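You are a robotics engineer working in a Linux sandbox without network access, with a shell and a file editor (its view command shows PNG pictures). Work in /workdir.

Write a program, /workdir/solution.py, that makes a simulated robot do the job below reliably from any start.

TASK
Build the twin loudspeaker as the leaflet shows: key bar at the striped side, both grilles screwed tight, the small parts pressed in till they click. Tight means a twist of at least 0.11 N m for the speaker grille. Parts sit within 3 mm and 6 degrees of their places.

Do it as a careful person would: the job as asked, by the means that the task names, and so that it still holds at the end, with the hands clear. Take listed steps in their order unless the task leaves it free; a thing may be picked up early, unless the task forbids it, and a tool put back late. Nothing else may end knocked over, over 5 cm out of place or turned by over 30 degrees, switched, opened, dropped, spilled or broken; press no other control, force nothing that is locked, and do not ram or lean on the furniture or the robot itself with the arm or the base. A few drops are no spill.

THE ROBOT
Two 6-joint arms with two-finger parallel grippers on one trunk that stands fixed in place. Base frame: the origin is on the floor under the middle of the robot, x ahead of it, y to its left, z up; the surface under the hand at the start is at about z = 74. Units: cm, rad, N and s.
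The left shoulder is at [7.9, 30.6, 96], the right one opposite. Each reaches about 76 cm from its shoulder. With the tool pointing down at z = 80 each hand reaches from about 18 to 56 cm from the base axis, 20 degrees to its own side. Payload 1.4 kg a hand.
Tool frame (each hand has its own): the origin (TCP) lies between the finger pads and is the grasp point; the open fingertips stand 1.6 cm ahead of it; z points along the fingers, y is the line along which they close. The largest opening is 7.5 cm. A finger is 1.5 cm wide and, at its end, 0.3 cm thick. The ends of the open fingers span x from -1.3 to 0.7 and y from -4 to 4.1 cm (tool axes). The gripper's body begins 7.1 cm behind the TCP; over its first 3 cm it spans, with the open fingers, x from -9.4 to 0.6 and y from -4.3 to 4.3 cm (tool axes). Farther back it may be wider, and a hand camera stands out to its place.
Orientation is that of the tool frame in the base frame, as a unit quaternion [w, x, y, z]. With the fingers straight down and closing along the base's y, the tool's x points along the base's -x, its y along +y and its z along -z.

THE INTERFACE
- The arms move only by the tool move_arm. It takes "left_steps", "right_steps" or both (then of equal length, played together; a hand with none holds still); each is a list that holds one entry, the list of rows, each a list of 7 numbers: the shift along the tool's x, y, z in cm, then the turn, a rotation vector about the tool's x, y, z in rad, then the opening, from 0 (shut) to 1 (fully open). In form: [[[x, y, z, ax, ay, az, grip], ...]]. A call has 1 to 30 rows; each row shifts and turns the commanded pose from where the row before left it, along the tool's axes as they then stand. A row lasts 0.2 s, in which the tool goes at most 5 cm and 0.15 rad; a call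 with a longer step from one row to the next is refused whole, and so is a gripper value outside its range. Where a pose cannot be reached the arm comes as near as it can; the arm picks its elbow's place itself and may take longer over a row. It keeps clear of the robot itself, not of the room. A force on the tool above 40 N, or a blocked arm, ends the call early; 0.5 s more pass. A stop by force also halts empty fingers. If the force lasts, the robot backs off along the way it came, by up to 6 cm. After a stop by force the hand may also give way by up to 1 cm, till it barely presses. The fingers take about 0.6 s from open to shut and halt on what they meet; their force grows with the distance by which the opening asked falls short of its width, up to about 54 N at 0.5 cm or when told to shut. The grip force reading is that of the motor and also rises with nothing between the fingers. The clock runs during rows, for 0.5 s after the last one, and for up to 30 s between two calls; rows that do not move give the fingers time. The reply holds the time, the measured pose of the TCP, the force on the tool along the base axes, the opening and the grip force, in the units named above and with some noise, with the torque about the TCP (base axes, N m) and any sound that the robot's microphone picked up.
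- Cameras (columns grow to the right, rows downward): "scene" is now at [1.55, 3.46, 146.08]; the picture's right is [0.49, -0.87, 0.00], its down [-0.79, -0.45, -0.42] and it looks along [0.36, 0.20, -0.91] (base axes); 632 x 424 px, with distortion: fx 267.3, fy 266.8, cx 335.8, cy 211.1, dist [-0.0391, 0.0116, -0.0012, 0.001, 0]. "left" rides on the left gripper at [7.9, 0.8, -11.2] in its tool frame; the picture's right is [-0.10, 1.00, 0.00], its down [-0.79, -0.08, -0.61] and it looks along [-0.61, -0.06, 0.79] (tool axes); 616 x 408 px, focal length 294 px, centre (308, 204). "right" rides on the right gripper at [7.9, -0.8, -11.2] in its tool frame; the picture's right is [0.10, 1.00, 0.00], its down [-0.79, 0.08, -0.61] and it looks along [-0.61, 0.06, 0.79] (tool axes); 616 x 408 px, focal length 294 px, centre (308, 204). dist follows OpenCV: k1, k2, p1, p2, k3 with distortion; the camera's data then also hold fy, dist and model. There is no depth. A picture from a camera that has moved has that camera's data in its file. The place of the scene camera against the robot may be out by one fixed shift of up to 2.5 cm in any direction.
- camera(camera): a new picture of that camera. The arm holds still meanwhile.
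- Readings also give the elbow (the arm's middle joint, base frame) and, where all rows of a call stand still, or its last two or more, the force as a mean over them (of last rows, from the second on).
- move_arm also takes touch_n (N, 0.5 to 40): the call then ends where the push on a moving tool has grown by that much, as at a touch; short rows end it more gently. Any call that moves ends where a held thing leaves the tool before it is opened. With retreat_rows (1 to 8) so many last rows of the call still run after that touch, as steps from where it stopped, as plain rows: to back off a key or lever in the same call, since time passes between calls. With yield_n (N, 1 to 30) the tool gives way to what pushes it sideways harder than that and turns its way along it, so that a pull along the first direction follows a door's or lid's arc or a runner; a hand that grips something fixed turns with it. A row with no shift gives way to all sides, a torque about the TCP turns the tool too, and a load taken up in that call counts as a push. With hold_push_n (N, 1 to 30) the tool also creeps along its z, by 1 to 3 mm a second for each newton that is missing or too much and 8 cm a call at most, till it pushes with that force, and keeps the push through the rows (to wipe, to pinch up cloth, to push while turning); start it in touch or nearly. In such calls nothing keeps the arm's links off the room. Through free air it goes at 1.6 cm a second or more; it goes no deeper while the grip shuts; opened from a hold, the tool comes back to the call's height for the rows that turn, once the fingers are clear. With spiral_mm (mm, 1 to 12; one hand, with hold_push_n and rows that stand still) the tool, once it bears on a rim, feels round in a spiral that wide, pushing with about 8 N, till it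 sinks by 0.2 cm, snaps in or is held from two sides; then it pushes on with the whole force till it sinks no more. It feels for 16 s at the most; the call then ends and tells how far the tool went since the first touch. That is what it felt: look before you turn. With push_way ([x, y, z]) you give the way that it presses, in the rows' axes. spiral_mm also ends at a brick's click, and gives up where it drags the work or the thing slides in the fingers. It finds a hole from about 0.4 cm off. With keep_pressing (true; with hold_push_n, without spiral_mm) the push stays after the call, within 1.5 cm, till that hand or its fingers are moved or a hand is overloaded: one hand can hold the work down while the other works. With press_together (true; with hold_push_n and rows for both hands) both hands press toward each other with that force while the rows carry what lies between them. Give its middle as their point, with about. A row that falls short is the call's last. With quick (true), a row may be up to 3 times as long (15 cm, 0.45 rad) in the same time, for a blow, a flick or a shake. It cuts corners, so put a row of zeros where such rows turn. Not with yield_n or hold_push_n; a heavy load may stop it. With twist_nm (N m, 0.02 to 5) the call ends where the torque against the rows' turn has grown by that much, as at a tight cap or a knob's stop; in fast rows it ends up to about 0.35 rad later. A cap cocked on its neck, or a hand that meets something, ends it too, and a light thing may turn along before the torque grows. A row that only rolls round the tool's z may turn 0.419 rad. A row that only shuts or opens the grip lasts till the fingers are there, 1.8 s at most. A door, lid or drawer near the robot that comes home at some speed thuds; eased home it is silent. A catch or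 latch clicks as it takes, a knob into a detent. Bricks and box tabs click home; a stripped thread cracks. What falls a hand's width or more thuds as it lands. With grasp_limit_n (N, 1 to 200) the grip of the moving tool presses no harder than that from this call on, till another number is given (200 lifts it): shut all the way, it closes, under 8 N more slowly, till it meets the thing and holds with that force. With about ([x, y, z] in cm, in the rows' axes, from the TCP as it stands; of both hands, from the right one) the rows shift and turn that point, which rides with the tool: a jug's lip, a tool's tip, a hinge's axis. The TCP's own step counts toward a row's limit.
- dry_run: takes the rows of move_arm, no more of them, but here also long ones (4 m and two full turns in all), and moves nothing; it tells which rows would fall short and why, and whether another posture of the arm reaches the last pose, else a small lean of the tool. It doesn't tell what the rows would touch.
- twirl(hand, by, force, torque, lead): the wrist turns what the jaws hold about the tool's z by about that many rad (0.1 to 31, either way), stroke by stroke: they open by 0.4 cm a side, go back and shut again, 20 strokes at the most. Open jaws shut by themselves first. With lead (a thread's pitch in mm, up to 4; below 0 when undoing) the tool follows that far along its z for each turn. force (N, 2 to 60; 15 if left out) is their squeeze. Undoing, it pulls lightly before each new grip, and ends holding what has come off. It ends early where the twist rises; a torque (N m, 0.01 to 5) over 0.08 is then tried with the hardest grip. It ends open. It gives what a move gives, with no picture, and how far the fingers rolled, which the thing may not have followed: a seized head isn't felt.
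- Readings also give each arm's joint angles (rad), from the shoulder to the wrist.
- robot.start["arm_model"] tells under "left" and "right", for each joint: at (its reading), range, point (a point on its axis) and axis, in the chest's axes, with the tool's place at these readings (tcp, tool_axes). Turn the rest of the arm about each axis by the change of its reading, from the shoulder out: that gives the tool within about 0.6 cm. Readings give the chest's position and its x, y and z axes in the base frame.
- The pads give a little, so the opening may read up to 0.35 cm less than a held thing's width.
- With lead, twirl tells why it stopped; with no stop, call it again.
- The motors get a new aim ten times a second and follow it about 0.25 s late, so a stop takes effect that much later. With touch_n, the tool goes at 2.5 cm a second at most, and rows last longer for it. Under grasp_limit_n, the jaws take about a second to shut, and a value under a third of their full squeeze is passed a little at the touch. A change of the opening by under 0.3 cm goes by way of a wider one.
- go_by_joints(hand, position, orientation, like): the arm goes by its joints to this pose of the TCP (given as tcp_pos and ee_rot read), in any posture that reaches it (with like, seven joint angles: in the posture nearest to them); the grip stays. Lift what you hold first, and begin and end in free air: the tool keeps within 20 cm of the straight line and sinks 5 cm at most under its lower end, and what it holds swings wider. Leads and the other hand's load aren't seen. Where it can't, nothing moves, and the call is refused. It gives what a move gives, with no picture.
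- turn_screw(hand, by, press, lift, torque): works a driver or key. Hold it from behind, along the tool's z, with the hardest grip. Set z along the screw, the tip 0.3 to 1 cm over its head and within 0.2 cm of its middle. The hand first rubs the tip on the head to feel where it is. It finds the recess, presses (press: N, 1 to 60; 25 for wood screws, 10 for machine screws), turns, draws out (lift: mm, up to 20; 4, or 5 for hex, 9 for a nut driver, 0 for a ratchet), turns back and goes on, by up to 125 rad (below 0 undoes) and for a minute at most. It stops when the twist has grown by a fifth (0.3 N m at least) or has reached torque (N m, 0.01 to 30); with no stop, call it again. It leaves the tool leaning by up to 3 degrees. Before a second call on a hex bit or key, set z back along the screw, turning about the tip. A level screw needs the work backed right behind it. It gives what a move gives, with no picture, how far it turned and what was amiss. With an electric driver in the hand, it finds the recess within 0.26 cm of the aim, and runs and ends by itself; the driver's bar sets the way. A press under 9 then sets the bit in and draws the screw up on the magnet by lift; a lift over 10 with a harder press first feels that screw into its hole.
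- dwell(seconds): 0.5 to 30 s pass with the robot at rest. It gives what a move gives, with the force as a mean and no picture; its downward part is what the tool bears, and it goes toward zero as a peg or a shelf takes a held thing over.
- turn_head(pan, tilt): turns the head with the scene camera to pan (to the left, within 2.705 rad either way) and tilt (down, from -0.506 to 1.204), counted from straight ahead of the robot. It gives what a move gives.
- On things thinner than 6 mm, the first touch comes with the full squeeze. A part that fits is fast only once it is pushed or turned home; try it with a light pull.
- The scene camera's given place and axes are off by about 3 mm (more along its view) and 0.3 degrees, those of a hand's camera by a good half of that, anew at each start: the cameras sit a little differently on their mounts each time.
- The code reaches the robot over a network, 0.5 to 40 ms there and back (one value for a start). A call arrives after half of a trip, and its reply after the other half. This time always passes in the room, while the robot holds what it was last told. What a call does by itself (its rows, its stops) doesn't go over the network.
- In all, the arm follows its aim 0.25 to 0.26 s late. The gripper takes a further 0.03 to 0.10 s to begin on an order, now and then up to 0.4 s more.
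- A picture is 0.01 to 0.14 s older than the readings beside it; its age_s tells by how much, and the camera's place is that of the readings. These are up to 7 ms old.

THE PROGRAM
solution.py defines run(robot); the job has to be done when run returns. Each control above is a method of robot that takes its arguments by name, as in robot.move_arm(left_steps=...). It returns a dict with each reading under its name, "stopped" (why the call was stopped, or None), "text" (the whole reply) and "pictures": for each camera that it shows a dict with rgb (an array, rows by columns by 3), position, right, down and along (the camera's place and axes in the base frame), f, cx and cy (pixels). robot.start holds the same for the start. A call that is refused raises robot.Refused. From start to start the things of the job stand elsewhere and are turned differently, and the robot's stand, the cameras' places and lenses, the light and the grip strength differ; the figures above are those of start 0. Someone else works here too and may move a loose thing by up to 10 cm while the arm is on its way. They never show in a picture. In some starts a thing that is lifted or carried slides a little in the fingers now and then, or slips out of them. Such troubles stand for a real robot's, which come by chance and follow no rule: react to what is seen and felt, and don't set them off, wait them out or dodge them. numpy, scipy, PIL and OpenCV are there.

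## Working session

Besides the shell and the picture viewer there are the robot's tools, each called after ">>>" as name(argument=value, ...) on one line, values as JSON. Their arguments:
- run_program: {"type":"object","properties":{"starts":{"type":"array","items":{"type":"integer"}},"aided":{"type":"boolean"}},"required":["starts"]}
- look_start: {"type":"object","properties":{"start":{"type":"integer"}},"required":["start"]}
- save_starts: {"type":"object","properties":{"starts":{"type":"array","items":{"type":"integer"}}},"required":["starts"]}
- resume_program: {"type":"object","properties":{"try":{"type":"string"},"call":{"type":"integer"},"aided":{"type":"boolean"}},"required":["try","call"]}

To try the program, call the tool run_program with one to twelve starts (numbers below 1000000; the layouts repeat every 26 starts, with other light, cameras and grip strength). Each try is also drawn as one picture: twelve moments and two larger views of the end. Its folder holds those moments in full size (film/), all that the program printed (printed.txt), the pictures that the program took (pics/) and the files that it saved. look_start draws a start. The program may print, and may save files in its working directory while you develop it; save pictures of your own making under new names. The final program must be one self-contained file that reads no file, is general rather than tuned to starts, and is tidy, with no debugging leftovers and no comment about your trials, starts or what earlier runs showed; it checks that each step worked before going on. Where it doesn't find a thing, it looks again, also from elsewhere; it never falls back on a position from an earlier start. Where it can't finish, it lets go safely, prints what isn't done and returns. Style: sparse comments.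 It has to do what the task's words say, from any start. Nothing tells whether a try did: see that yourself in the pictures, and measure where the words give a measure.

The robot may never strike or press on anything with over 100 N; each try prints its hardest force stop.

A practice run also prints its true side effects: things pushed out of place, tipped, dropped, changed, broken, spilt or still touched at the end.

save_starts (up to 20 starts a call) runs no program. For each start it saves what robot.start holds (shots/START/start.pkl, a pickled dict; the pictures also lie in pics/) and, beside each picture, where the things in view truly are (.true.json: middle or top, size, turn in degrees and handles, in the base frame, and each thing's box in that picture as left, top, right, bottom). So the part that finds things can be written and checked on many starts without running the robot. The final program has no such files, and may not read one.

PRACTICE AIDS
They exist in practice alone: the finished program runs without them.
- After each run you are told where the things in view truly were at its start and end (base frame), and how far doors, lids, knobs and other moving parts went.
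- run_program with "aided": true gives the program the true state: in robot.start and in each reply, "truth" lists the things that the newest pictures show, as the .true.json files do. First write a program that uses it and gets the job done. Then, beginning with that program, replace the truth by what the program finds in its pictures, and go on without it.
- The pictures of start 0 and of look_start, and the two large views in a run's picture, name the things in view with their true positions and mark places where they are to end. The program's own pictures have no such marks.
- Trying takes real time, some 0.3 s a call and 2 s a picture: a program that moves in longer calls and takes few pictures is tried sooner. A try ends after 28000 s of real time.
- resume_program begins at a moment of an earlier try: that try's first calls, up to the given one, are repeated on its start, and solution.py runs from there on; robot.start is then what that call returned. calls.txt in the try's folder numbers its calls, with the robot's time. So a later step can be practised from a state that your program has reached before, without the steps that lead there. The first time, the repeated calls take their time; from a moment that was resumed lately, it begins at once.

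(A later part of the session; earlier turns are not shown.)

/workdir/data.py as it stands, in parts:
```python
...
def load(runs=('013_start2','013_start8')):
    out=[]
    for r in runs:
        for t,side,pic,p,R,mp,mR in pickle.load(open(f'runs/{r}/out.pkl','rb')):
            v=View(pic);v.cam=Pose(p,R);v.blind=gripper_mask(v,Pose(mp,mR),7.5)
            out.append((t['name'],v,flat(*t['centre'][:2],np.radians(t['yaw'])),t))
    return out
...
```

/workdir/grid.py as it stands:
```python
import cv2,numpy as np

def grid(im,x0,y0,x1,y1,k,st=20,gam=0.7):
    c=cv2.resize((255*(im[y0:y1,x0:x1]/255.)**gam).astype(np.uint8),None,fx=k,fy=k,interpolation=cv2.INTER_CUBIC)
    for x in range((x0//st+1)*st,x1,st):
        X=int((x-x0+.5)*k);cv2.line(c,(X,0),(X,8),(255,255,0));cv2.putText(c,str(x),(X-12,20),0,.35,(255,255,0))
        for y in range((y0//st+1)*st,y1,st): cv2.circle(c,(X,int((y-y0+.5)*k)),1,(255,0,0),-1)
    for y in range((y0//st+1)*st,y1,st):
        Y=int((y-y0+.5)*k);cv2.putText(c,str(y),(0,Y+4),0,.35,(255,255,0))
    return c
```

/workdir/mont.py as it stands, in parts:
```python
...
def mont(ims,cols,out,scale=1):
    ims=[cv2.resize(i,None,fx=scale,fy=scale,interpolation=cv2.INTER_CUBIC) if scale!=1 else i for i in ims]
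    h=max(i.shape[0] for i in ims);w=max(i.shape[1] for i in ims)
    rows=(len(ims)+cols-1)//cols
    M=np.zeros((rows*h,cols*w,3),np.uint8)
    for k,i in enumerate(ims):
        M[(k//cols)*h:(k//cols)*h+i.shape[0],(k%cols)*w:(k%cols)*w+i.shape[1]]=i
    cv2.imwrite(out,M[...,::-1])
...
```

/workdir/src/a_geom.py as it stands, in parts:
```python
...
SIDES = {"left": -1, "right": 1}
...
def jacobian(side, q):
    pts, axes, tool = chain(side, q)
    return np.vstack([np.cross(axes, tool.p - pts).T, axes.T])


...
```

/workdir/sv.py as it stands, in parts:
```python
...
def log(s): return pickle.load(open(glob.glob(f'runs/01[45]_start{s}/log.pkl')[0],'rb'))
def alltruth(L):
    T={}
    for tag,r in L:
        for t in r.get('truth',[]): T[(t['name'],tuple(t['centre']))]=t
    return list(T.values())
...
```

```bash
cd /workdir; ls -l --time-style=full-iso runs/015_start2 | head -50; ls -l --time-style=full-iso runs/015_start4 | head -8; ls -ld --time-style=full-iso runs/014_*; cat runs/015_start2/calls.txt | head -80 | tr '\n' ';'
```

```text
total 3028
-rw-r--r-- 1 agent agent   11683 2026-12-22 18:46:45.302433785 +0000 aims.pkl
-rw-r--r-- 1 agent agent    1185 1970-01-01 00:00:00.000000000 +0000 calls.txt
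drwxr-xr-x 2 agent agent    4096 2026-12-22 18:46:55.916143666 +0000 film
-rw-r--r-- 1 agent agent 1420136 1970-01-01 00:00:00.000000000 +0000 film.png
-rw-r--r-- 1 agent agent   39220 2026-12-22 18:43:32.424152805 +0000 o0000.jpg
-rw-r--r-- 1 agent agent   67540 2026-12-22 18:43:56.036819271 +0000 o0006.jpg
-rw-r--r-- 1 agent agent   51827 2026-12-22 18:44:00.829916317 +0000 o0008.jpg
-rw-r--r-- 1 agent agent   58917 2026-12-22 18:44:05.740151309 +0000 o0010.jpg
-rw-r--r-- 1 agent agent   51811 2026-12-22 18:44:10.473077362 +0000 o0012.jpg
-rw-r--r-- 1 agent agent   53856 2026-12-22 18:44:13.341712189 +0000 o0014.jpg
-rw-r--r-- 1 agent agent   62654 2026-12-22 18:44:17.131359302 +0000 o0016.jpg
-rw-r--r-- 1 agent agent   61712 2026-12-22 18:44:23.068150530 +0000 o0018.jpg
-rw-r--r-- 1 agent agent   65121 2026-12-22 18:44:39.335705875 +0000 o0022.jpg
-rw-r--r-- 1 agent agent   60533 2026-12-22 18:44:44.500260353 +0000 o0026.jpg
-rw-r--r-- 1 agent agent   58991 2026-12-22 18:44:49.874148770 +0000 o0028.jpg
-rw-r--r-- 1 agent agent   55668 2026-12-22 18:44:55.346269467 +0000 o0030.jpg
-rw-r--r-- 1 agent agent   59487 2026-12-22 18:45:00.332726617 +0000 o0032.jpg
-rw-r--r-- 1 agent agent   49930 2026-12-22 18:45:04.401953105 +0000 o0034.jpg
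-rw-r--r-- 1 agent agent   74444 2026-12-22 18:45:09.170721699 +0000 o0036.jpg
-rw-r--r-- 1 agent agent   47311 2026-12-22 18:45:14.236420672 +0000 o0038.jpg
-rw-r--r-- 1 agent agent   55464 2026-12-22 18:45:19.558752690 +0000 o0040.jpg
-rw-r--r-- 1 agent agent   54038 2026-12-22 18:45:24.584070103 +0000 o0042.jpg
-rw-r--r-- 1 agent agent   54196 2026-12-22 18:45:29.280240606 +0000 o0044.jpg
-rw-r--r-- 1 agent agent   62726 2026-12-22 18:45:34.544828156 +0000 o0046.jpg
-rw-r--r-- 1 agent agent   48325 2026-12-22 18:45:51.003620619 +0000 o0050.jpg
-rw-r--r-- 1 agent agent   38193 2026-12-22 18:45:58.639773321 +0000 o0052.jpg
-rw-r--r-- 1 agent agent   35718 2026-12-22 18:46:05.572738196 +0000 o0054.jpg
-rw-r--r-- 1 agent agent   38679 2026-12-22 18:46:11.220188971 +0000 o0056.jpg
-rw-r--r-- 1 agent agent   34013 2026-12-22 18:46:18.806074138 +0000 o0058.jpg
-rw-r--r-- 1 agent agent   34155 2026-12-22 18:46:27.005840032 +0000 o0060.jpg
-rw-r--r-- 1 agent agent   30228 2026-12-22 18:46:33.912817477 +0000 o0062.jpg
-rw-r--r-- 1 agent agent   40926 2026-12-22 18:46:40.445373647 +0000 o0064.jpg
-rw-r--r-- 1 agent agent   52037 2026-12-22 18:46:45.300385656 +0000 o0066.jpg
drwxr-xr-x 2 agent agent    4096 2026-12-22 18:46:44.400005409 +0000 pics
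-rw-r--r-- 1 agent agent    4950 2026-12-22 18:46:45.260144145 +0000 printed.txt
-rw-r--r-- 1 agent agent   83067 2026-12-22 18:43:30.359185905 +0000 solution.py
total 3900
-rw-r--r-- 1 agent agent   19033 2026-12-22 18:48:35.195278532 +0000 aims.pkl
-rw-r--r-- 1 agent agent    2072 1970-01-01 00:00:00.000000000 +0000 calls.txt
drwxr-xr-x 2 agent agent    4096 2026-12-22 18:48:48.664138603 +0000 film
-rw-r--r-- 1 agent agent 1394914 1970-01-01 00:00:00.000000000 +0000 film.png
-rw-r--r-- 1 agent agent   41330 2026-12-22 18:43:32.436250505 +0000 o0000.jpg
-rw-r--r-- 1 agent agent   47989 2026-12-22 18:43:49.824756254 +0000 o0006.jpg
-rw-r--r-- 1 agent agent   66813 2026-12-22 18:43:55.134772165 +0000 o0008.jpg
drwxr-xr-x 4 agent agent 4096 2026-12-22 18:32:22.288182900 +0000 runs/014_start0
drwxr-xr-x 4 agent agent 4096 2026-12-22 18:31:25.292185459 +0000 runs/014_start1
drwxr-xr-x 4 agent agent 4096 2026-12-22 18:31:27.688185352 +0000 runs/014_start10
drwxr-xr-x 4 agent agent 4096 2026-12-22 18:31:56.732184047 +0000 runs/014_start11
drwxr-xr-x 4 agent agent 4096 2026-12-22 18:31:54.000184170 +0000 runs/014_start2
drwxr-xr-x 4 agent agent 4096 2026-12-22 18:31:57.080184032 +0000 runs/014_start3
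drwxr-xr-x 4 agent agent 4096 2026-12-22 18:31:27.512185360 +0000 runs/014_start4
drwxr-xr-x 4 agent agent 4096 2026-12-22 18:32:20.444182983 +0000 runs/014_start5
drwxr-xr-x 4 agent agent 4096 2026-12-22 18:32:18.716183060 +0000 runs/014_start6
drwxr-xr-x 4 agent agent 4096 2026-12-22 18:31:53.552184190 +0000 runs/014_start7
drwxr-xr-x 4 agent agent 4096 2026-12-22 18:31:26.944185385 +0000 runs/014_start8
drwxr-xr-x 4 agent agent 4096 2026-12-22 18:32:19.996183003 +0000 runs/014_start9
1 4.5 s move_arm;2 7.9 s move_arm;3 8.9 s turn_head;4 8.9 s camera;5 17.9 s move_arm;6 17.9 s camera;7 22.0 s move_arm;8 22.0 s camera;9 26.1 s move_arm;10 26.1 s camera;11 29.7 s move_arm;12 29.7 s camera;13 31.6 s move_arm;14 31.6 s camera;15 34.3 s move_arm;16 34.3 s camera;17 39.0 s move_arm;18 39.0 s camera;19 46.3 s move_arm;20 50.6 s move_arm;21 56.1 s move_arm;22 56.1 s camera;23 59.4 s move_arm;24 60.5 s move_arm;25 60.5 s camera;26 64.6 s move_arm;27 64.6 s camera;28 69.3 s move_arm;29 69.3 s camera;30 72.8 s move_arm;31 72.8 s camera;32 76.1 s move_arm;33 76.1 s camera;34 80.2 s move_arm;35 80.2 s camera;36 84.2 s move_arm;37 84.2 s camera;38 87.2 s move_arm;39 87.2 s camera;40 90.5 s move_arm;41 90.5 s camera;42 93.3 s move_arm;43 93.3 s camera;44 96.5 s move_arm;45 96.5 s camera;46 105.1 s move_arm;47 106.2 s move_arm;48 112.6 s move_arm;49 112.6 s camera;50 117.6 s move_arm;51 117.6 s camera;52 122.5 s move_arm;53 122.5 s camera;54 126.7 s move_arm;55 126.7 s camera;56 130.8 s move_arm;57 130.8 s camera;58 135.0 s move_arm;59 135.1 s camera;60 140.7 s move_arm;61 140.7 s camera;62 145.2 s move_arm;63 145.2 s camera;64 148.7 s move_arm;65 148.7 s camera;
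```

```bash
cd /workdir; cat mont.py; cat lib.py | head -60; cat sv.py; cat runs/015_start4/printed.txt | cut -c1-900 | grep -v "joints allow" | head -30
```

```text
import pickle,numpy as np,cv2,sys
def mont(ims,cols,out,scale=1):
    ims=[cv2.resize(i,None,fx=scale,fy=scale,interpolation=cv2.INTER_CUBIC) if scale!=1 else i for i in ims]
    h=max(i.shape[0] for i in ims);w=max(i.shape[1] for i in ims)
    rows=(len(ims)+cols-1)//cols
    M=np.zeros((rows*h,cols*w,3),np.uint8)
    for k,i in enumerate(ims):
        M[(k//cols)*h:(k//cols)*h+i.shape[0],(k%cols)*w:(k%cols)*w+i.shape[1]]=i
    cv2.imwrite(out,M[...,::-1])
if __name__=='__main__':
    for g in range(3):
        ims=[]
        for s in range(g*9,min(26,g*9+9)):
            try: d=pickle.load(open(f'shots/{s}/start.pkl','rb'))
            except: continue
            im=d['pictures']['scene']['rgb'].copy()
            cv2.putText(im,str(s),(5,25),0,1,(255,255,0),2)
            ims.append(im)
        mont(ims,3,f'v/scenes{g}.png')
import glob,pickle,time,sys
for _f in sorted(glob.glob('/workdir/src/*.py')): exec(compile(open(_f).read(),_f,'exec'))
from mont import mont
from grid import grid
np.set_printoptions(precision=2,suppress=True,linewidth=170)
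def draw(view,items,k=2,box=None,gam=.7,flip=True):
    im=cv2.resize((255*(view.rgb/255.)**gam).astype(np.uint8),None,fx=k,fy=k,interpolation=cv2.INTER_CUBIC)
    for it in items:
        P,uv,n,w,cue=view.outline(*it)
        for u in uv: cv2.circle(im,tuple(np.rint(((u+.5)*k-.5)*8).astype(int)),6,(255,60,0),-1,cv2.LINE_AA,3)
    if box is not None:
        x0,y0,x1,y1=[int(max(0,b)*k) for b in box];im=im[y0:y1,x0:x1]
    return im[::-1,::-1].copy() if flip else im
def rectify(view,pose,z,hx,hy,k=60,gam=.7,st=1):
    xs=np.arange(-hx,hx,1/k);ys=np.arange(hy,-hy,-1/k)
    X,Y=np.meshgrid(xs,ys);uv=view.project(pose(np.stack([X,Y,np.full_like(X,z)],-1)))
    im=cv2.remap((255*(view.rgb/255.)**gam).astype(np.uint8),uv.astype(np.float32),None,cv2.INTER_CUBIC)
    for x in np.arange(-int(hx),hx,st):
        for y in np.arange(-int(hy),hy,st):
            cv2.circle(im,(int(round((x+hx)*k)),int(round((hy-y)*k))),2 if x*y==0 else 1,(255,0,0),-1)
    return im
def bundle(make,th,views,poses,free,reaches=(4,3,2,2,1.5,1.5),psig=(1,1,1,.1,.1,.1),tsig=.2,others=None):
    th=dict(th);th0=dict(th);poses=list(poses);p0=list(poses);m=len(free)
    for reach in reaches:
        S=make(**th);D=[make(**{**th,k:th[k]+1e-5}) for k in free]
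        N=m+6*len(views);H=np.zeros((N,N));b=np.zeros(N);rs=[]
        for i,(v,pose) in enumerate(zip(views,poses)):
            eye=pose.inv(v.cam.p);PA=S.edges(eye)[0]
            P,uv,n,w,cue=v.outline(S,pose,others[i] if others else ())
            from scipy.spatial import cKDTree
            idx=cKDTree(PA).query(P)[1]
            d,g=v.snap(uv,n,cue,reach);X=pose(P)
            dn=np.stack([((v.project(X+e*.01)-uv)*n).sum(1)*100 for e in np.eye(3)],1)
            J=np.zeros((len(P),N));J[:,m+6*i:m+6*i+6]=np.c_[dn,np.cross(X-pose.p,dn)]
            for j,Sd in enumerate(D):
                Pd=Sd.edges(eye)[0]
                if len(Pd)==len(PA): J[:,j]=((((Pd-PA)[idx]*1e5)@pose.R.T)*dn).sum(1)
            k=w*g*g/(g*g+25)/(1+(d/max(.5*reach,.6))**2)**2/.25
            H+=J.T@(J*k[:,None]);b+=J.T@(k*d);rs.append((w*g*g/(g*g+4)*np.exp(-(d/.9)**2)).sum()/w.sum())
            I=prior_info(psig);H[m+6*i:m+6*i+6,m+6*i:m+6*i+6]+=I;b[m+6*i:m+6*i+6]+=I@p0[i].minus(pose)
        for j,k in enumerate(free): H[j,j]+=1/tsig**2;b[j]+=(th0[k]-th[k])/tsig**2
        x=np.linalg.solve(H,b)
        for j,k in enumerate(free): th[k]+=x[j]
        poses=[p.nudged(x[m+6*i:m+6*i+6]) for i,p in enumerate(poses)]
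    sd=np.sqrt(np.diag(np.linalg.inv(H)))
    print('match',np.array(rs));print(', '.join(f'{k}={th[k]:.3f}({sd[j]:.3f})' for j,k in enumerate(free)))
    return th,poses
def hview(r,side,w=7.5):
    v=View(r['pictures'][side]);v.blind=gripper_mask(v,cam_mount(side),w);return v
from lib import *
def log(s): return pickle.load(open(glob.glob(f'runs/01[45]_start{s}/log.pkl')[0],'rb'))
def alltruth(L):
    T={}
    for tag,r in L:
        for t in r.get('truth',[]): T[(t['name'],tuple(t['centre']))]=t
    return list(T.values())
if __name__=='__main__':
    seen={}
    for s in range(12):
        L=log(s);T=alltruth(L);print(s,len(T),[(t['name'],t['tilt']) for t in T if t.get('tilt',0)>2])
        for t in T: seen.setdefault(t['name'],t)
    for k,t in seen.items(): print(k,t['size'],t['foot_top_z'],t['centre'],[x for x in t if x not in('name','size','centre','foot_top_z','yaw','box','tilt')])
    L=log(4)
    mont([r['pictures'][tag]['rgb'] if tag=='scene' else r['pictures'][tag]['rgb'][::-1,::-1] for tag,r in L if tag in('scene','left','right')],3,'v/a.png')
True
True
True
[leaflet at 83.3, 24.0, case at 54.2, 14.9, rack at 53.8, -9.5, baffle at 44.7, 41.5, amplifier at 34.3, 61.7, battery at 70.9, 53.4, grille at 40.5, -23.7, grille at 50.5, -25.3, driver at 27.3, -9.1, driver at 27.4, 10.7, pad at 64.7, 36.6, pad at 53.6, 69.3, tube at 59.8, -29.9, knob at 33.8, -13.4, radio at 73.6, -4.0, red at 37.8, 14.0, yellow at 45.0, -12.1, tweeter at 70.8, -18.2, white at 41.1, -4.7, rivet at 42.4, 18.9, rivet at 44.2, 13.8, rivet at 54.6, -36.1, rivet at 61.3, -0.2]
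right 18 0.4264827407056935 [-0.41  2.73 -1.17  2.05 -0.85 -0.11] 37 s
case [-7  3  0] -0; batt [-5  4  1] 0; ampl [-6  4  0] -1; pad [-6  4  0] 2; baff [-7  3  0] 1; driv [-7  3  0]; driv [-7  3  0]; radi [-6  2  0] -2; rive [-6  3  0]; rive [-7  4  0]; rive [-5  2  0]; rive [-5  1  0]; gril [-6  2  0]; gril [-6  1  0]; twee [-3  1  0]; tube [-7  3  0]
left 34 0.3453583041275779 [ 1.97  0.46 -0.96 -1.86  3.18 -5.86] 74 s
case [ 4 -3  0] -1; batt [ 8 -2  1] 0; ampl [7 0 0] -1; pad [ 6 -3  0] 2; baff [ 8 -1  0] -0; driv [ 2 -1  0]; driv [3 0 0]; radi [ 2 -5  0] -2; rive [ 4 -2  0]; rive [ 3 -1  0]; rive [ 3 -3  0]; rive [ 1 -4  0]; gril [ 1 -2  0]; gril [ 1 -3  0]; twee [ 4 -5  0]; tube [-1 -2  0]
[leaflet at 83.7, 22.7, case at 54.8, 13.7, rack at 53.9, -10.3, baffle at 46.0, 40.1, pad at 55.2, 67.3, amplifier at 36.0, 60.3, battery at 72.1, 51.7, pad at 65.6, 35.1, red at 38.6, 13.1, rivet at 43.3, 18.0, (rivet at 45.9, 12.3, 70), driver at 28.4, 10.1, radio at 73.6, -5.1, grille at 50.6, -25.8, (yellow at 45.8, -12.8, 179), grille at 40.7, -24.1, tweeter at 70.6, -19.1, tube at 59.9, -30.6, rivet at 54.4, -36.5, driver at 27.9, -9.5, (white at 42.0, -5.0, 177), (pad at 73.5, 1.7, 98), rivet at 61.4, -1.2]
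case [ 3 -3  0] -1; batt [13 -3  1] -1; ampl [12  0  0] -2; pad [ 8 -4  0] -1; baff [ 8 -1  0] -1; driv [-1  1  0]; driv [3 2 0]; radi [-1 -7  0] -1; rive [ 17 -10  -4]; rive [3 0 0]; rive [-1 -5  0]; rive [-5 -4  0]; gril [-3 -1  0]; gril [-3 -3 -1]; twee [-1 -7  0]; tube [-3 -4  0]
{'pad': 1, 'knob': -1} 111 303 s
```

```bash
cd /workdir; cat > ov.py <<'E'
import sys,glob,cv2,numpy as np
from mont import mont
d=glob.glob('runs/'+sys.argv[1])[0]
fs=[]
for a in sys.argv[2:]:
    if '-' in a:
        lo,hi=map(int,a.split('-'));fs+=[f for f in sorted(glob.glob(d+'/o*.jpg')) if lo<=int(f[-8:-4])<=hi]
    else: fs.append(d+'/o%04d.jpg'%int(a))
ims=[cv2.imread(f)[...,::-1] for f in fs]
n=len(ims);cols=1 if n==1 else 2 if n<=6 else 3
mont(ims,cols,'v/a.png',1 if n<=6 else 0.7)
print(n)
E
python ov.py 015_start2 6-36
```

```text
14
```

View /workdir/v/a.png

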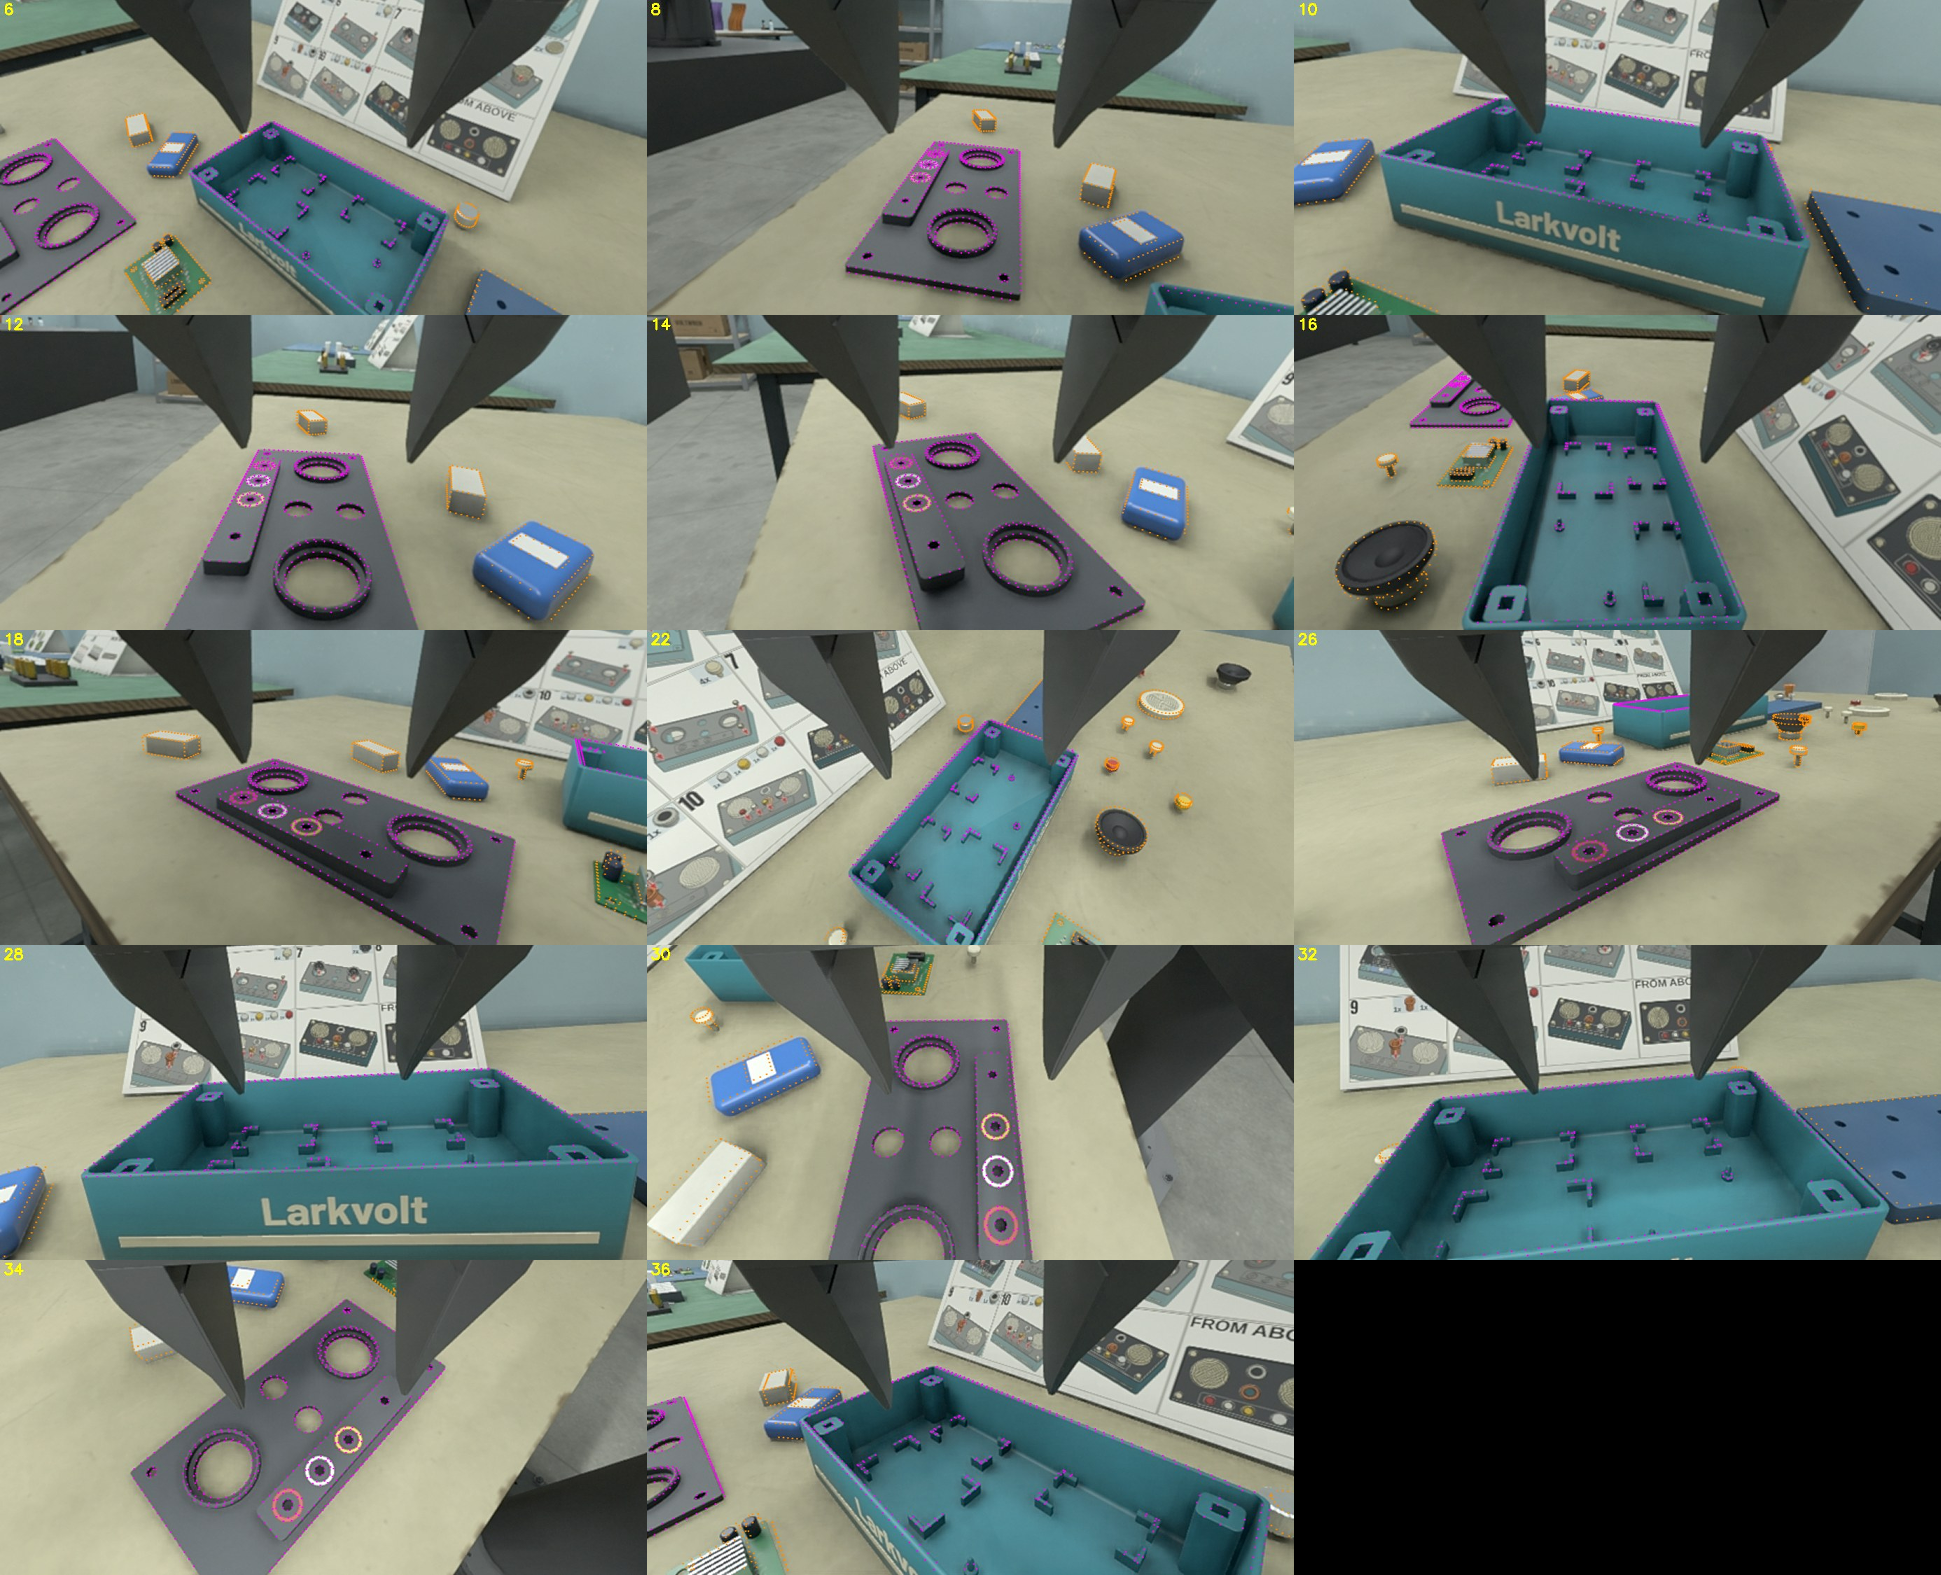

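```bash
cd /workdir; cat > k1.py <<'E'
from lib import *
for s in (2,4):
    A=pickle.load(open(f'runs/015_start{s}/aims.pkl','rb'))
    for side in SIDES:
        B=[a for a in A if a[1]==side and a[2]]
        D=np.array([a[3]-a[4] for a in B]);T=np.array([jacobian(side,a[4]).T@np.r_[a[6]/100,a[7]] for a in B])
        print(s,side,len(B),'bias',np.degrees(B[-1][5]))
        for j in range(6):
            X=np.c_[D[:,j],np.ones(len(B))];c=np.linalg.lstsq(X,T[:,j],rcond=None)[0]
            print('  j',j+1,'K %.1f off %.2f'%tuple(c),'res %.3f of %.3f'%((T[:,j]-X@c).std(),T[:,j].std()),'lag deg %.2f +- %.2f'%(np.degrees(D[:,j].mean()),np.degrees(D[:,j].std())))
E
python k1.py
```

```text
2 left 14 bias [ 0.01  0.13  0.39 -0.1  -0.1   0.26]
  j 1 K -71.7 off -0.20 res 0.368 of 0.473 lag deg -0.08 +- 0.24
  j 2 K 51.1 off -0.10 res 0.901 of 1.035 lag deg 0.45 +- 0.57
  j 3 K -131.0 off 1.73 res 1.635 of 2.038 lag deg 0.43 +- 0.53
  j 4 K 64.5 off 0.73 res 1.436 of 1.521 lag deg -0.03 +- 0.44
  j 5 K 2.4 off 0.02 res 0.148 of 0.149 lag deg -0.21 +- 0.45
  j 6 K -20.0 off 0.03 res 0.137 of 0.194 lag deg 0.11 +- 0.39
2 right 18 bias [-0.06  0.33 -0.56  0.18 -0.11 -0.14]
  j 1 K -30.5 off 0.08 res 0.309 of 0.323 lag deg -0.05 +- 0.18
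  j 2 K 40.1 off 0.13 res 0.565 of 0.817 lag deg 0.35 +- 0.84
  j 3 K -81.5 off 0.06 res 1.600 of 1.974 lag deg -0.45 +- 0.81
  j 4 K 32.4 off 0.58 res 1.682 of 1.707 lag deg 0.11 +- 0.52
  j 5 K 5.7 off -0.03 res 0.120 of 0.124 lag deg -0.08 +- 0.32
  j 6 K -12.1 off 0.02 res 0.124 of 0.142 lag deg -0.14 +- 0.33
4 left 22 bias [ 0.01 -0.17 -0.09 -0.01  0.06 -0.1 ]
  j 1 K -53.7 off 0.03 res 0.355 of 0.413 lag deg 0.04 +- 0.22
  j 2 K 31.3 off 0.31 res 0.843 of 0.942 lag deg -0.09 +- 0.77
  j 3 K -49.5 off 0.36 res 1.967 of 2.077 lag deg 0.03 +- 0.77
  j 4 K -78.4 off 0.24 res 1.491 of 1.662 lag deg -0.05 +- 0.54
  j 5 K 9.1 off 0.00 res 0.122 of 0.128 lag deg 0.03 +- 0.24
  j 6 K -14.9 off -0.04 res 0.168 of 0.192 lag deg 0.03 +- 0.36
4 right 32 bias [ 0.02  0.15 -0.6   0.4  -0.02  0.03]
  j 1 K -28.8 off 0.08 res 0.286 of 0.310 lag deg -0.02 +- 0.24
  j 2 K 38.2 off 0.12 res 1.054 of 1.192 lag deg 0.14 +- 0.83
  j 3 K -90.2 off -0.64 res 1.856 of 2.287 lag deg -0.52 +- 0.85
  j 4 K 76.2 off -0.29 res 1.757 of 1.890 lag deg 0.31 +- 0.52
  j 5 K -4.2 off -0.04 res 0.132 of 0.134 lag deg -0.01 +- 0.32
  j 6 K -9.2 off 0.04 res 0.147 of 0.157 lag deg 0.09 +- 0.34
```

```bash
cd /workdir; python ov.py 015_start2 38-66; ls runs/015_start2/pics | head -8; python - <<'E'
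from sv import *
for s in range(12):
    for t in alltruth(log(s)):
        if 'knob' in t['name']: print(s,t)
E
```

```text
14
000_left.json
000_left.png
000_right.json
000_right.png
000_scene.json
000_scene.png
005_scene.json
005_scene.png
```

View /workdir/v/a.png

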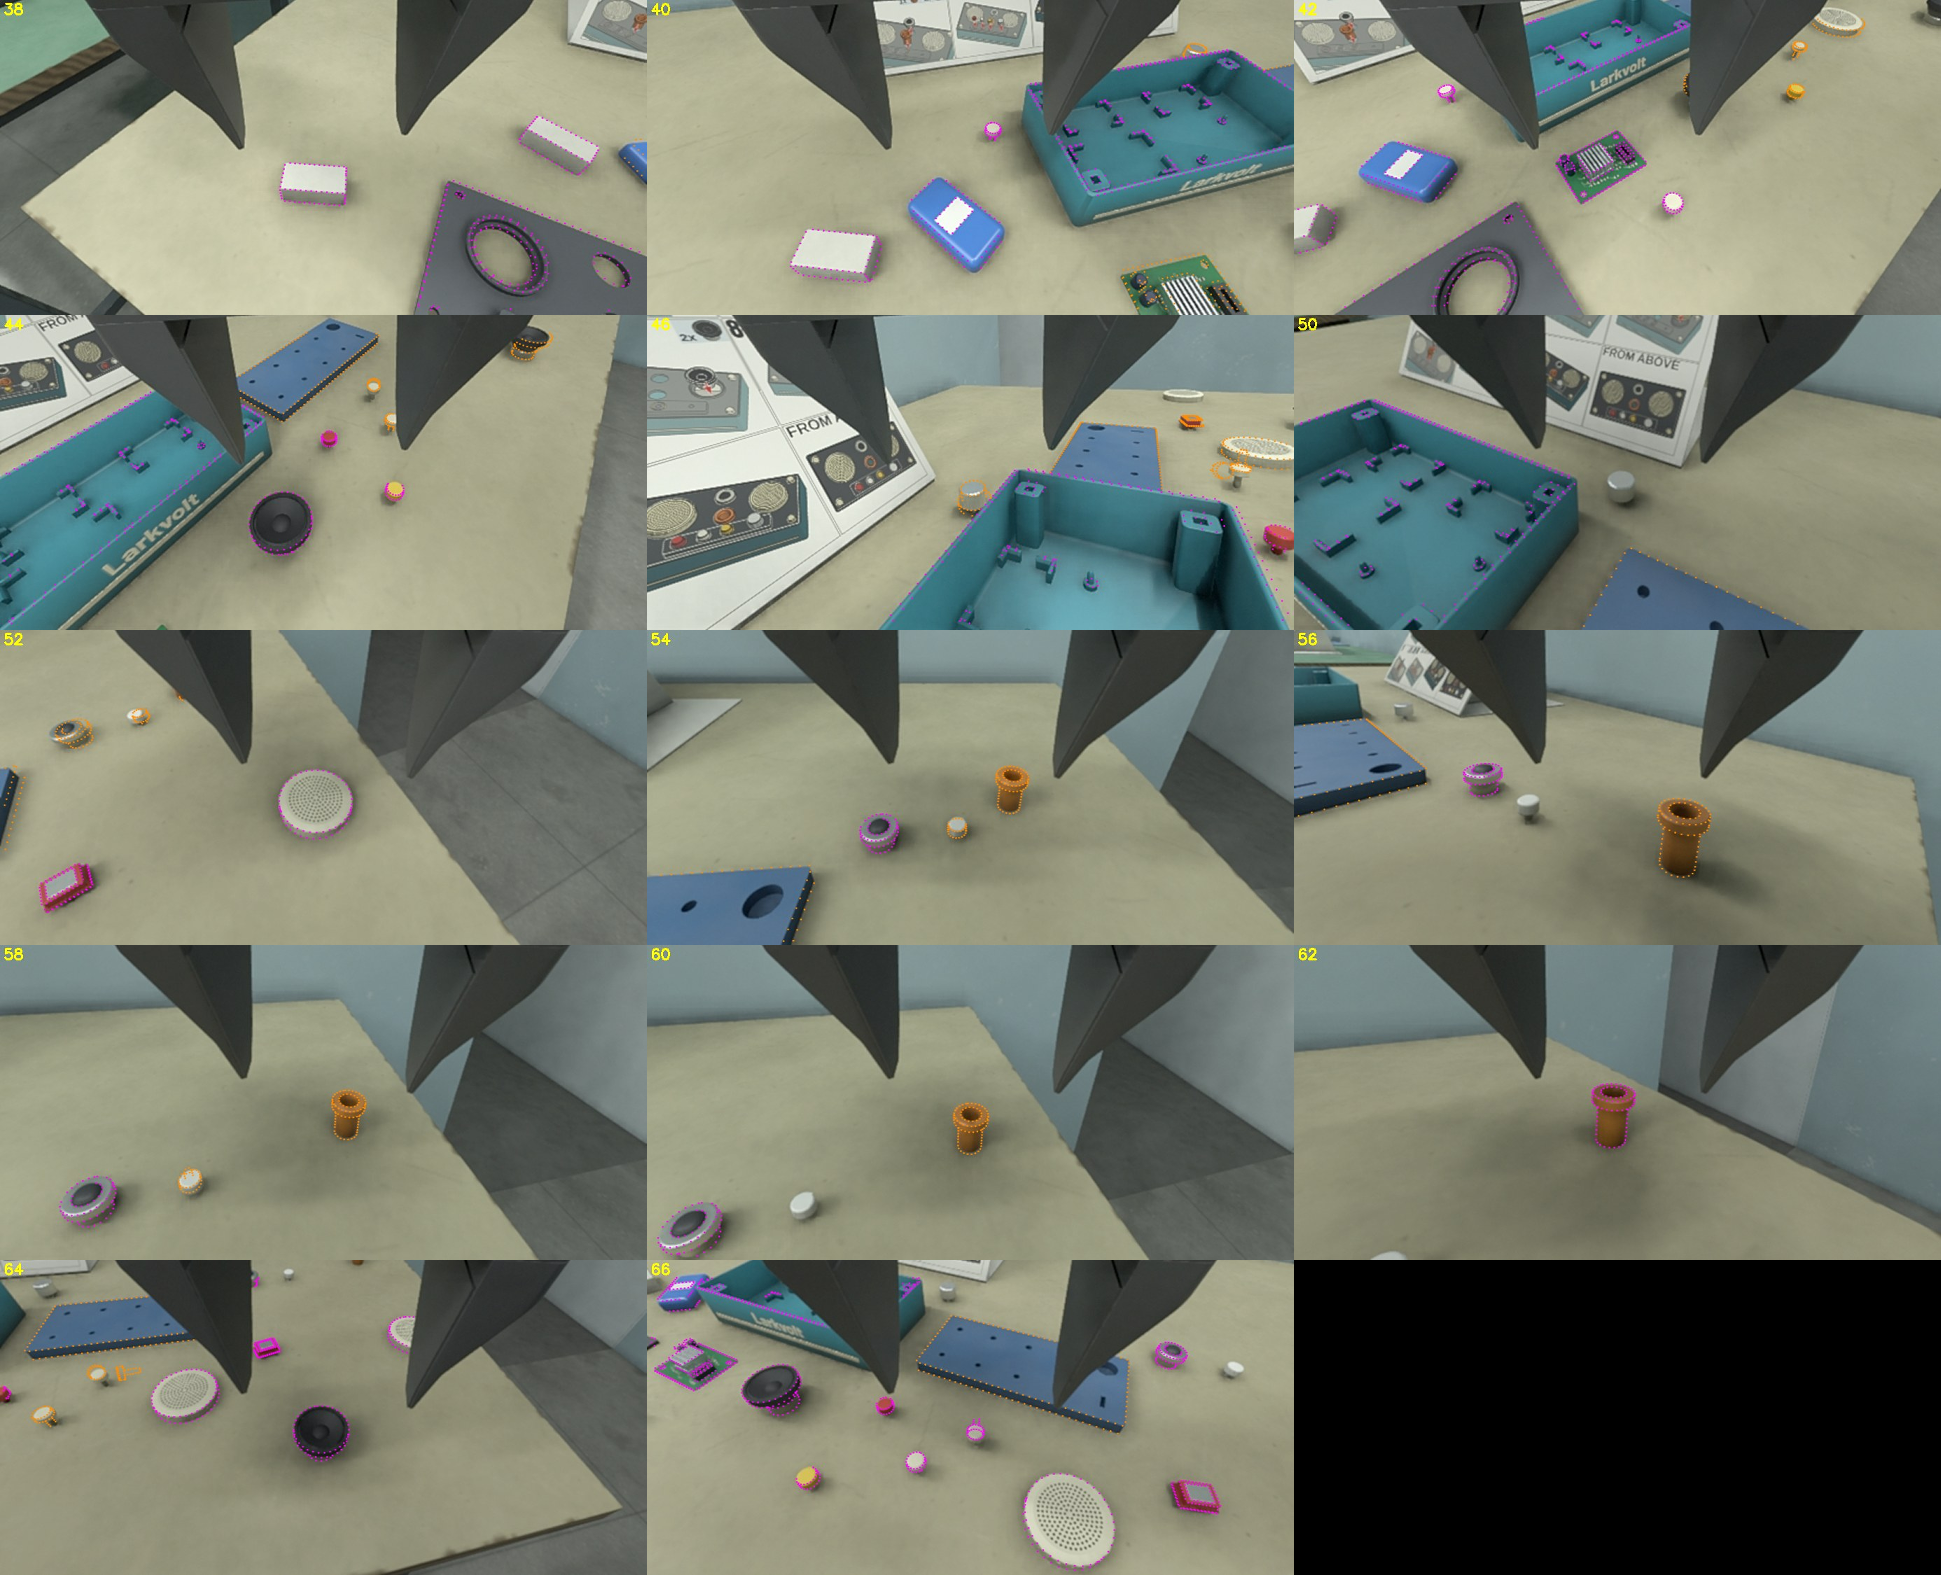

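```bash
cd /workdir; ls runs/015_start2/pics | tr '\n' ' ' | cut -c1-900; cat runs/015_start2/pics/05*_right.json | head -c 600; python - <<'E'
import cv2,glob,numpy as np
from mont import mont
ims=[]
for n,(x,y) in ((51,(1621-1294,487-315)),(47,(972-647,497-315)),(57,(1403-1294,710-630)),(57,(1527-1294,806-630))):
    f=glob.glob('runs/015_start2/pics/%03d_*.png'%n)
    if not f: print('none',n);continue
    im=cv2.imread(f[0])[...,::-1][:300][::-1,::-1];x=int(x/1.05);y=int(y/1.05)
    ims.append(cv2.resize(im[y-30:y+30,x-30:x+30],None,fx=7,fy=7,interpolation=cv2.INTER_CUBIC))
mont(ims,4,'v/a.png')
E
python - <<'E'
from sv import *
for s in range(12):
    print(s,{t['name'] for t in alltruth(log(s))}-{'push rivet','speaker grille','speaker driver','bass tube','radio module','amplifier board','tweeter','red button','yellow button','white button','damping pad','battery pack','speaker case','baffle plate'})
import json
for f in sorted(glob.glob('shots/*/pics/*scene*true.json'))[:30]:
    d=json.load(open(f));d=d if isinstance(d,list) else d.get('things',d)
    for t in d:
        if 'knob' in t['name']: print(f,t)
E
```

```text
000_left.json 000_left.png 000_right.json 000_right.png 000_scene.json 000_scene.png 005_scene.json 005_scene.png 008_right.json 008_right.png 010_right.json 010_right.png 013_right.json 013_right.png 015_right.json 015_right.png 018_right.json 018_right.png 020_right.json 020_right.png 023_right.json 023_right.png 029_left.json 029_left.png 033_left.json 033_left.png 036_left.json 036_left.png 038_left.json 038_left.png 041_left.json 041_left.png 043_left.json 043_left.png 046_left.json 046_left.png 048_left.json 048_left.png 051_left.json 051_left.png 053_left.json 053_left.png 056_left.json 056_left.png 058_left.json 058_left.png 064_right.json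 064_right.png 066_right.json 066_right.png 069_right.json 069_right.png 071_right.json 071_right.png 074_right.json 074_right.png 076_right.json 076_right.png 079_right.json 079_right.png 081_right.json 081_right.png 084_right.json 084_right.pn
none 47
none 57
none 57
0 set()
1 set()
2 set()
3 set()
4 set()
5 set()
6 set()
7 set()
8 set()
9 set()
10 set()
11 set()cat: 'runs/015_start2/pics/05*_right.json': No such file or directory
```

View /workdir/v/a.png

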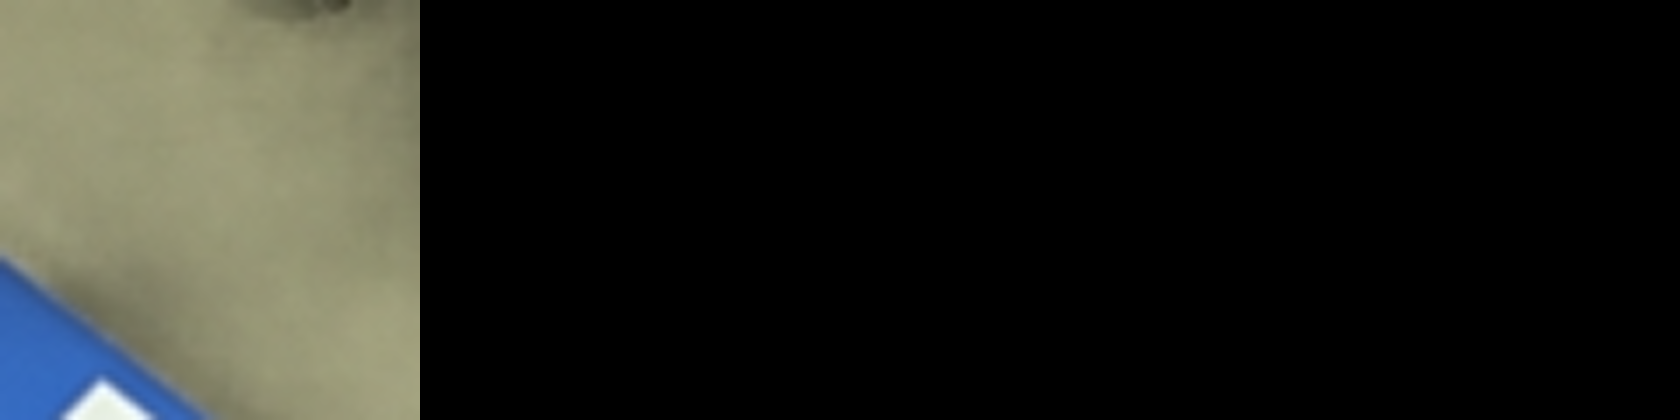

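```bash
cd /workdir; python - <<'E'
import cv2,glob,numpy as np
from mont import mont
ims=[]
for n,(x,y) in ((64,(1621-1294,487-315)),(58,(972-647,497-315)),(71,(1403-1294,710-630)),(71,(1527-1294,806-630))):
    f=glob.glob('runs/015_start2/pics/%03d_*.png'%n)
    im=cv2.imread(f[0])[...,::-1][:300][::-1,::-1];x=int(x/1.05);y=int(y/1.05)
    ims.append(cv2.resize(im[y-30:y+30,x-30:x+30],None,fx=7,fy=7,interpolation=cv2.INTER_CUBIC))
mont(ims,4,'v/a.png')
E
cat fit_parts.py | head -40; cat data.py; df -h /workdir | tail -1
```

```text
from data import *
D=load()
def pin(z0,z1,col,r=.7,rd=.12,rs=.25,top=LIGHT):
    S=Shape(.12).turned(r,z0,z1,col,top,rd)
    return S.drum(0,0,rs,0,z0).pen(.5,col).flank(0,0,rs,.1,rs,z0).pen(.5,ANY,col,True).ring(0,0,rs-.03,0)
def rivet(z0=1.4,z1=1.95,r=.7,rd=.12): return pin(z0,z1,ANY,r,rd)
def ybutton(z0=.8,z1=1.55,r=.7,rd=.12): return pin(z0,z1,YELLOW,r,rd)
def rbutton(z0=.8,z1=1.55,r=.7,rd=.12): return pin(z0,z1,RED,r,rd)
def tube(r=1.35,z0=2.8,z1=3.4,rd=.05,rs=.965,ri=.81,zb=0.):
    S=Shape(.16).turned(r,z0,z1,RED,rounded=rd)
    return S.drum(0,0,rs,0,z0).pen(1,RED).flank(0,0,rs,.1,rs,z0).pen(1,ANY,RED,True).ring(0,0,rs,zb).pen(1,LIGHT).ring(0,0,ri,z1,hole=True)
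def tweeter(r=1.35,z0=1.15,z1=1.75,rd=.08,rs=.97,ri=.8):
    S=Shape(.16).turned(r,z0,z1,ANY,ANY,rd)
    return S.drum(0,0,rs,0,z0).pen(.5,ANY).flank(0,0,rs,.1,rs,z0).pen(.5,ANY,ANY,True).ring(0,0,rs,0).drum(0,0,.6,z1,z1+.25).pen(1.5,LIGHT).ring(0,0,ri,z1,hole=True)
def driver(r=2.2,z0=2.35,z1=3.,rd=.04,rs=1.28,zs=1.,rc=2.05,rb=1.3):
    S=Shape(.22).turned(r,z0,z1,DARK,rounded=rd)
    S.flank(0,0,rb,zs,rc,z0).drum(0,0,rs,0,z0).pen(1,ANY,DARK,True).ring(0,0,rs,zs).pen(.5).flank(0,0,rs,0,rs,zs).ring(0,0,rs,0)
    return S
def grille(r=2.95,z0=0.,z1=1.15,rd=.15): return Shape(.25).turned(r,z0,z1,ANY,rounded=rd)
def pad(a=2.5,b=1.2,z1=2.,rd=.15): return Shape(.2).block(a,b,0,z1,ANY,rd)
def radio(a=.92,b=1.3,z0=.55,z1=.68,c=.8,d=1.12,z2=1.35,e=.6,f=.82):
    S=Shape(.12).box(0,0,a,b,z0,z1).pen(1,ANY,RED,True).rect(0,0,a,b,z0).pen(1,ANY,RED).rect(0,0,a,b,z1)
    S.box(0,0,c,d,z1,z2).pen(1,LIGHT,RED).rect(0,0,c,d,z2).pen(1.5,RED).rect(0,0,e,f,z2+.03,hole=True)
    return S
def amp(a=3.3,b=2.3,t=.16,hx=.5,ha=1.1,hb=1.1,hz=1.4,sx=-2.2,sa=.46,sb=1.,sz=.8,ia=.16,ib=.64,rh=.23,cx=2.62,cy=-.6,cy2=-1.55,cr=.36,cz=1.27,px=2.7,py=1.7,hy=0.,sy=.55):
    S=Shape(.18).box(0,0,a,b,0,t).pen(1,LIGHT,GREEN).rect(0,0,a,b,t,.15).pen(1,ANY,GREEN,True).rect(0,0,a,b,0,.15)
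    S.box(hx,hy,ha,hb,t,hz).pen(.6,GREY).rect(hx,hy,ha,hb,t).pen(.6,LIGHT).rect(hx,hy,ha,hb,hz)
    S.box(sx,sy,sa,sb,t,sz).pen(1,LIGHT,GREY).rect(sx,sy,sa,sb,sz).pen(1,DARK).rect(sx,sy,sa,sb,t).pen(1,LIGHT).rect(sx,sy,ia,ib,sz,.02,hole=True)
    for s in (1,-1): S.pen(1.5,GREEN).ring(s*px,s*py,rh,t,hole=True)
    for y in (cy,cy2): S.drum(cx,y,cr,t,cz).pen(.7,GREY).ring(cx,y,cr,cz).flank(cx,y,cr,t,cr,cz)
    return S
def battery(a=3.5,b=1.85,z1=1.8,rd=.4,la=.82,lb=1.22,lx=0.):
    return Shape(.22).block(a,b,0,z1,BLUE,rd).pen(1,BLUE).rect(lx,0,la,lb,z1,hole=True)
import inspect
def go(name,make,free,extra=(),**fix):
    V=[d for d in D if d[0] in name]
    th={k:p.default for k,p in inspect.signature(make).parameters.items() if p.default is not inspect._empty};th.update(fix)
    I=prior_info([.2,.2,.12,.004,.004,.02]);S=make(**th)
    F=[seek(v,S,p,I,12) for n,v,p,t in V];keep=[i for i,f in enumerate(F) if f.match>.2];V=[V[i] for i in keep]
    ps=[Pose([*F[i].pose.p[:2],74],rz(F[i].pose.yaw)) for i in keep]
from lib import *
def load(runs=('013_start2','013_start8')):
    out=[]
    for r in runs:
        for t,side,pic,p,R,mp,mR in pickle.load(open(f'runs/{r}/out.pkl','rb')):
            v=View(pic);v.cam=Pose(p,R);v.blind=gripper_mask(v,Pose(mp,mR),7.5)
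            out.append((t['name'],v,flat(*t['centre'][:2],np.radians(t['yaw'])),t))
    return out
def crop(v,pose,t,items=(),size=230):
    c=v.project(np.array(t['centre']));r=.72*max(t['size'])*294/norm(v.cam.p-t['centre'])+6
    k=size/(2*r);M=np.array([[-k,0,size/2+k*c[0]],[0,-k,size/2+k*c[1]]])
    im=cv2.warpAffine((255*(v.rgb/255.)**.75).astype(np.uint8),M,(size,size),flags=cv2.INTER_CUBIC)
    for it in items:
        for u in v.outline(*it)[1]: cv2.circle(im,tuple(np.rint((M@[*u,1])*8).astype(int)),6,(255,0,255),-1,cv2.LINE_AA,3)
    return im
if __name__=='__main__':
    D=load();D=sorted([d for d in D if d[0] not in('damping pad','battery pack')],key=lambda d:d[0])
    import collections;print(collections.Counter(d[0] for d in D));print({d[0]:(d[3]['size'],d[3]['foot_top_z']) for d in D})
    mont([crop(v,p,t,size=180) for n,v,p,t in D],10,'v/a.png')
/dev/vda        252G  2.3G   79G   3% /
```

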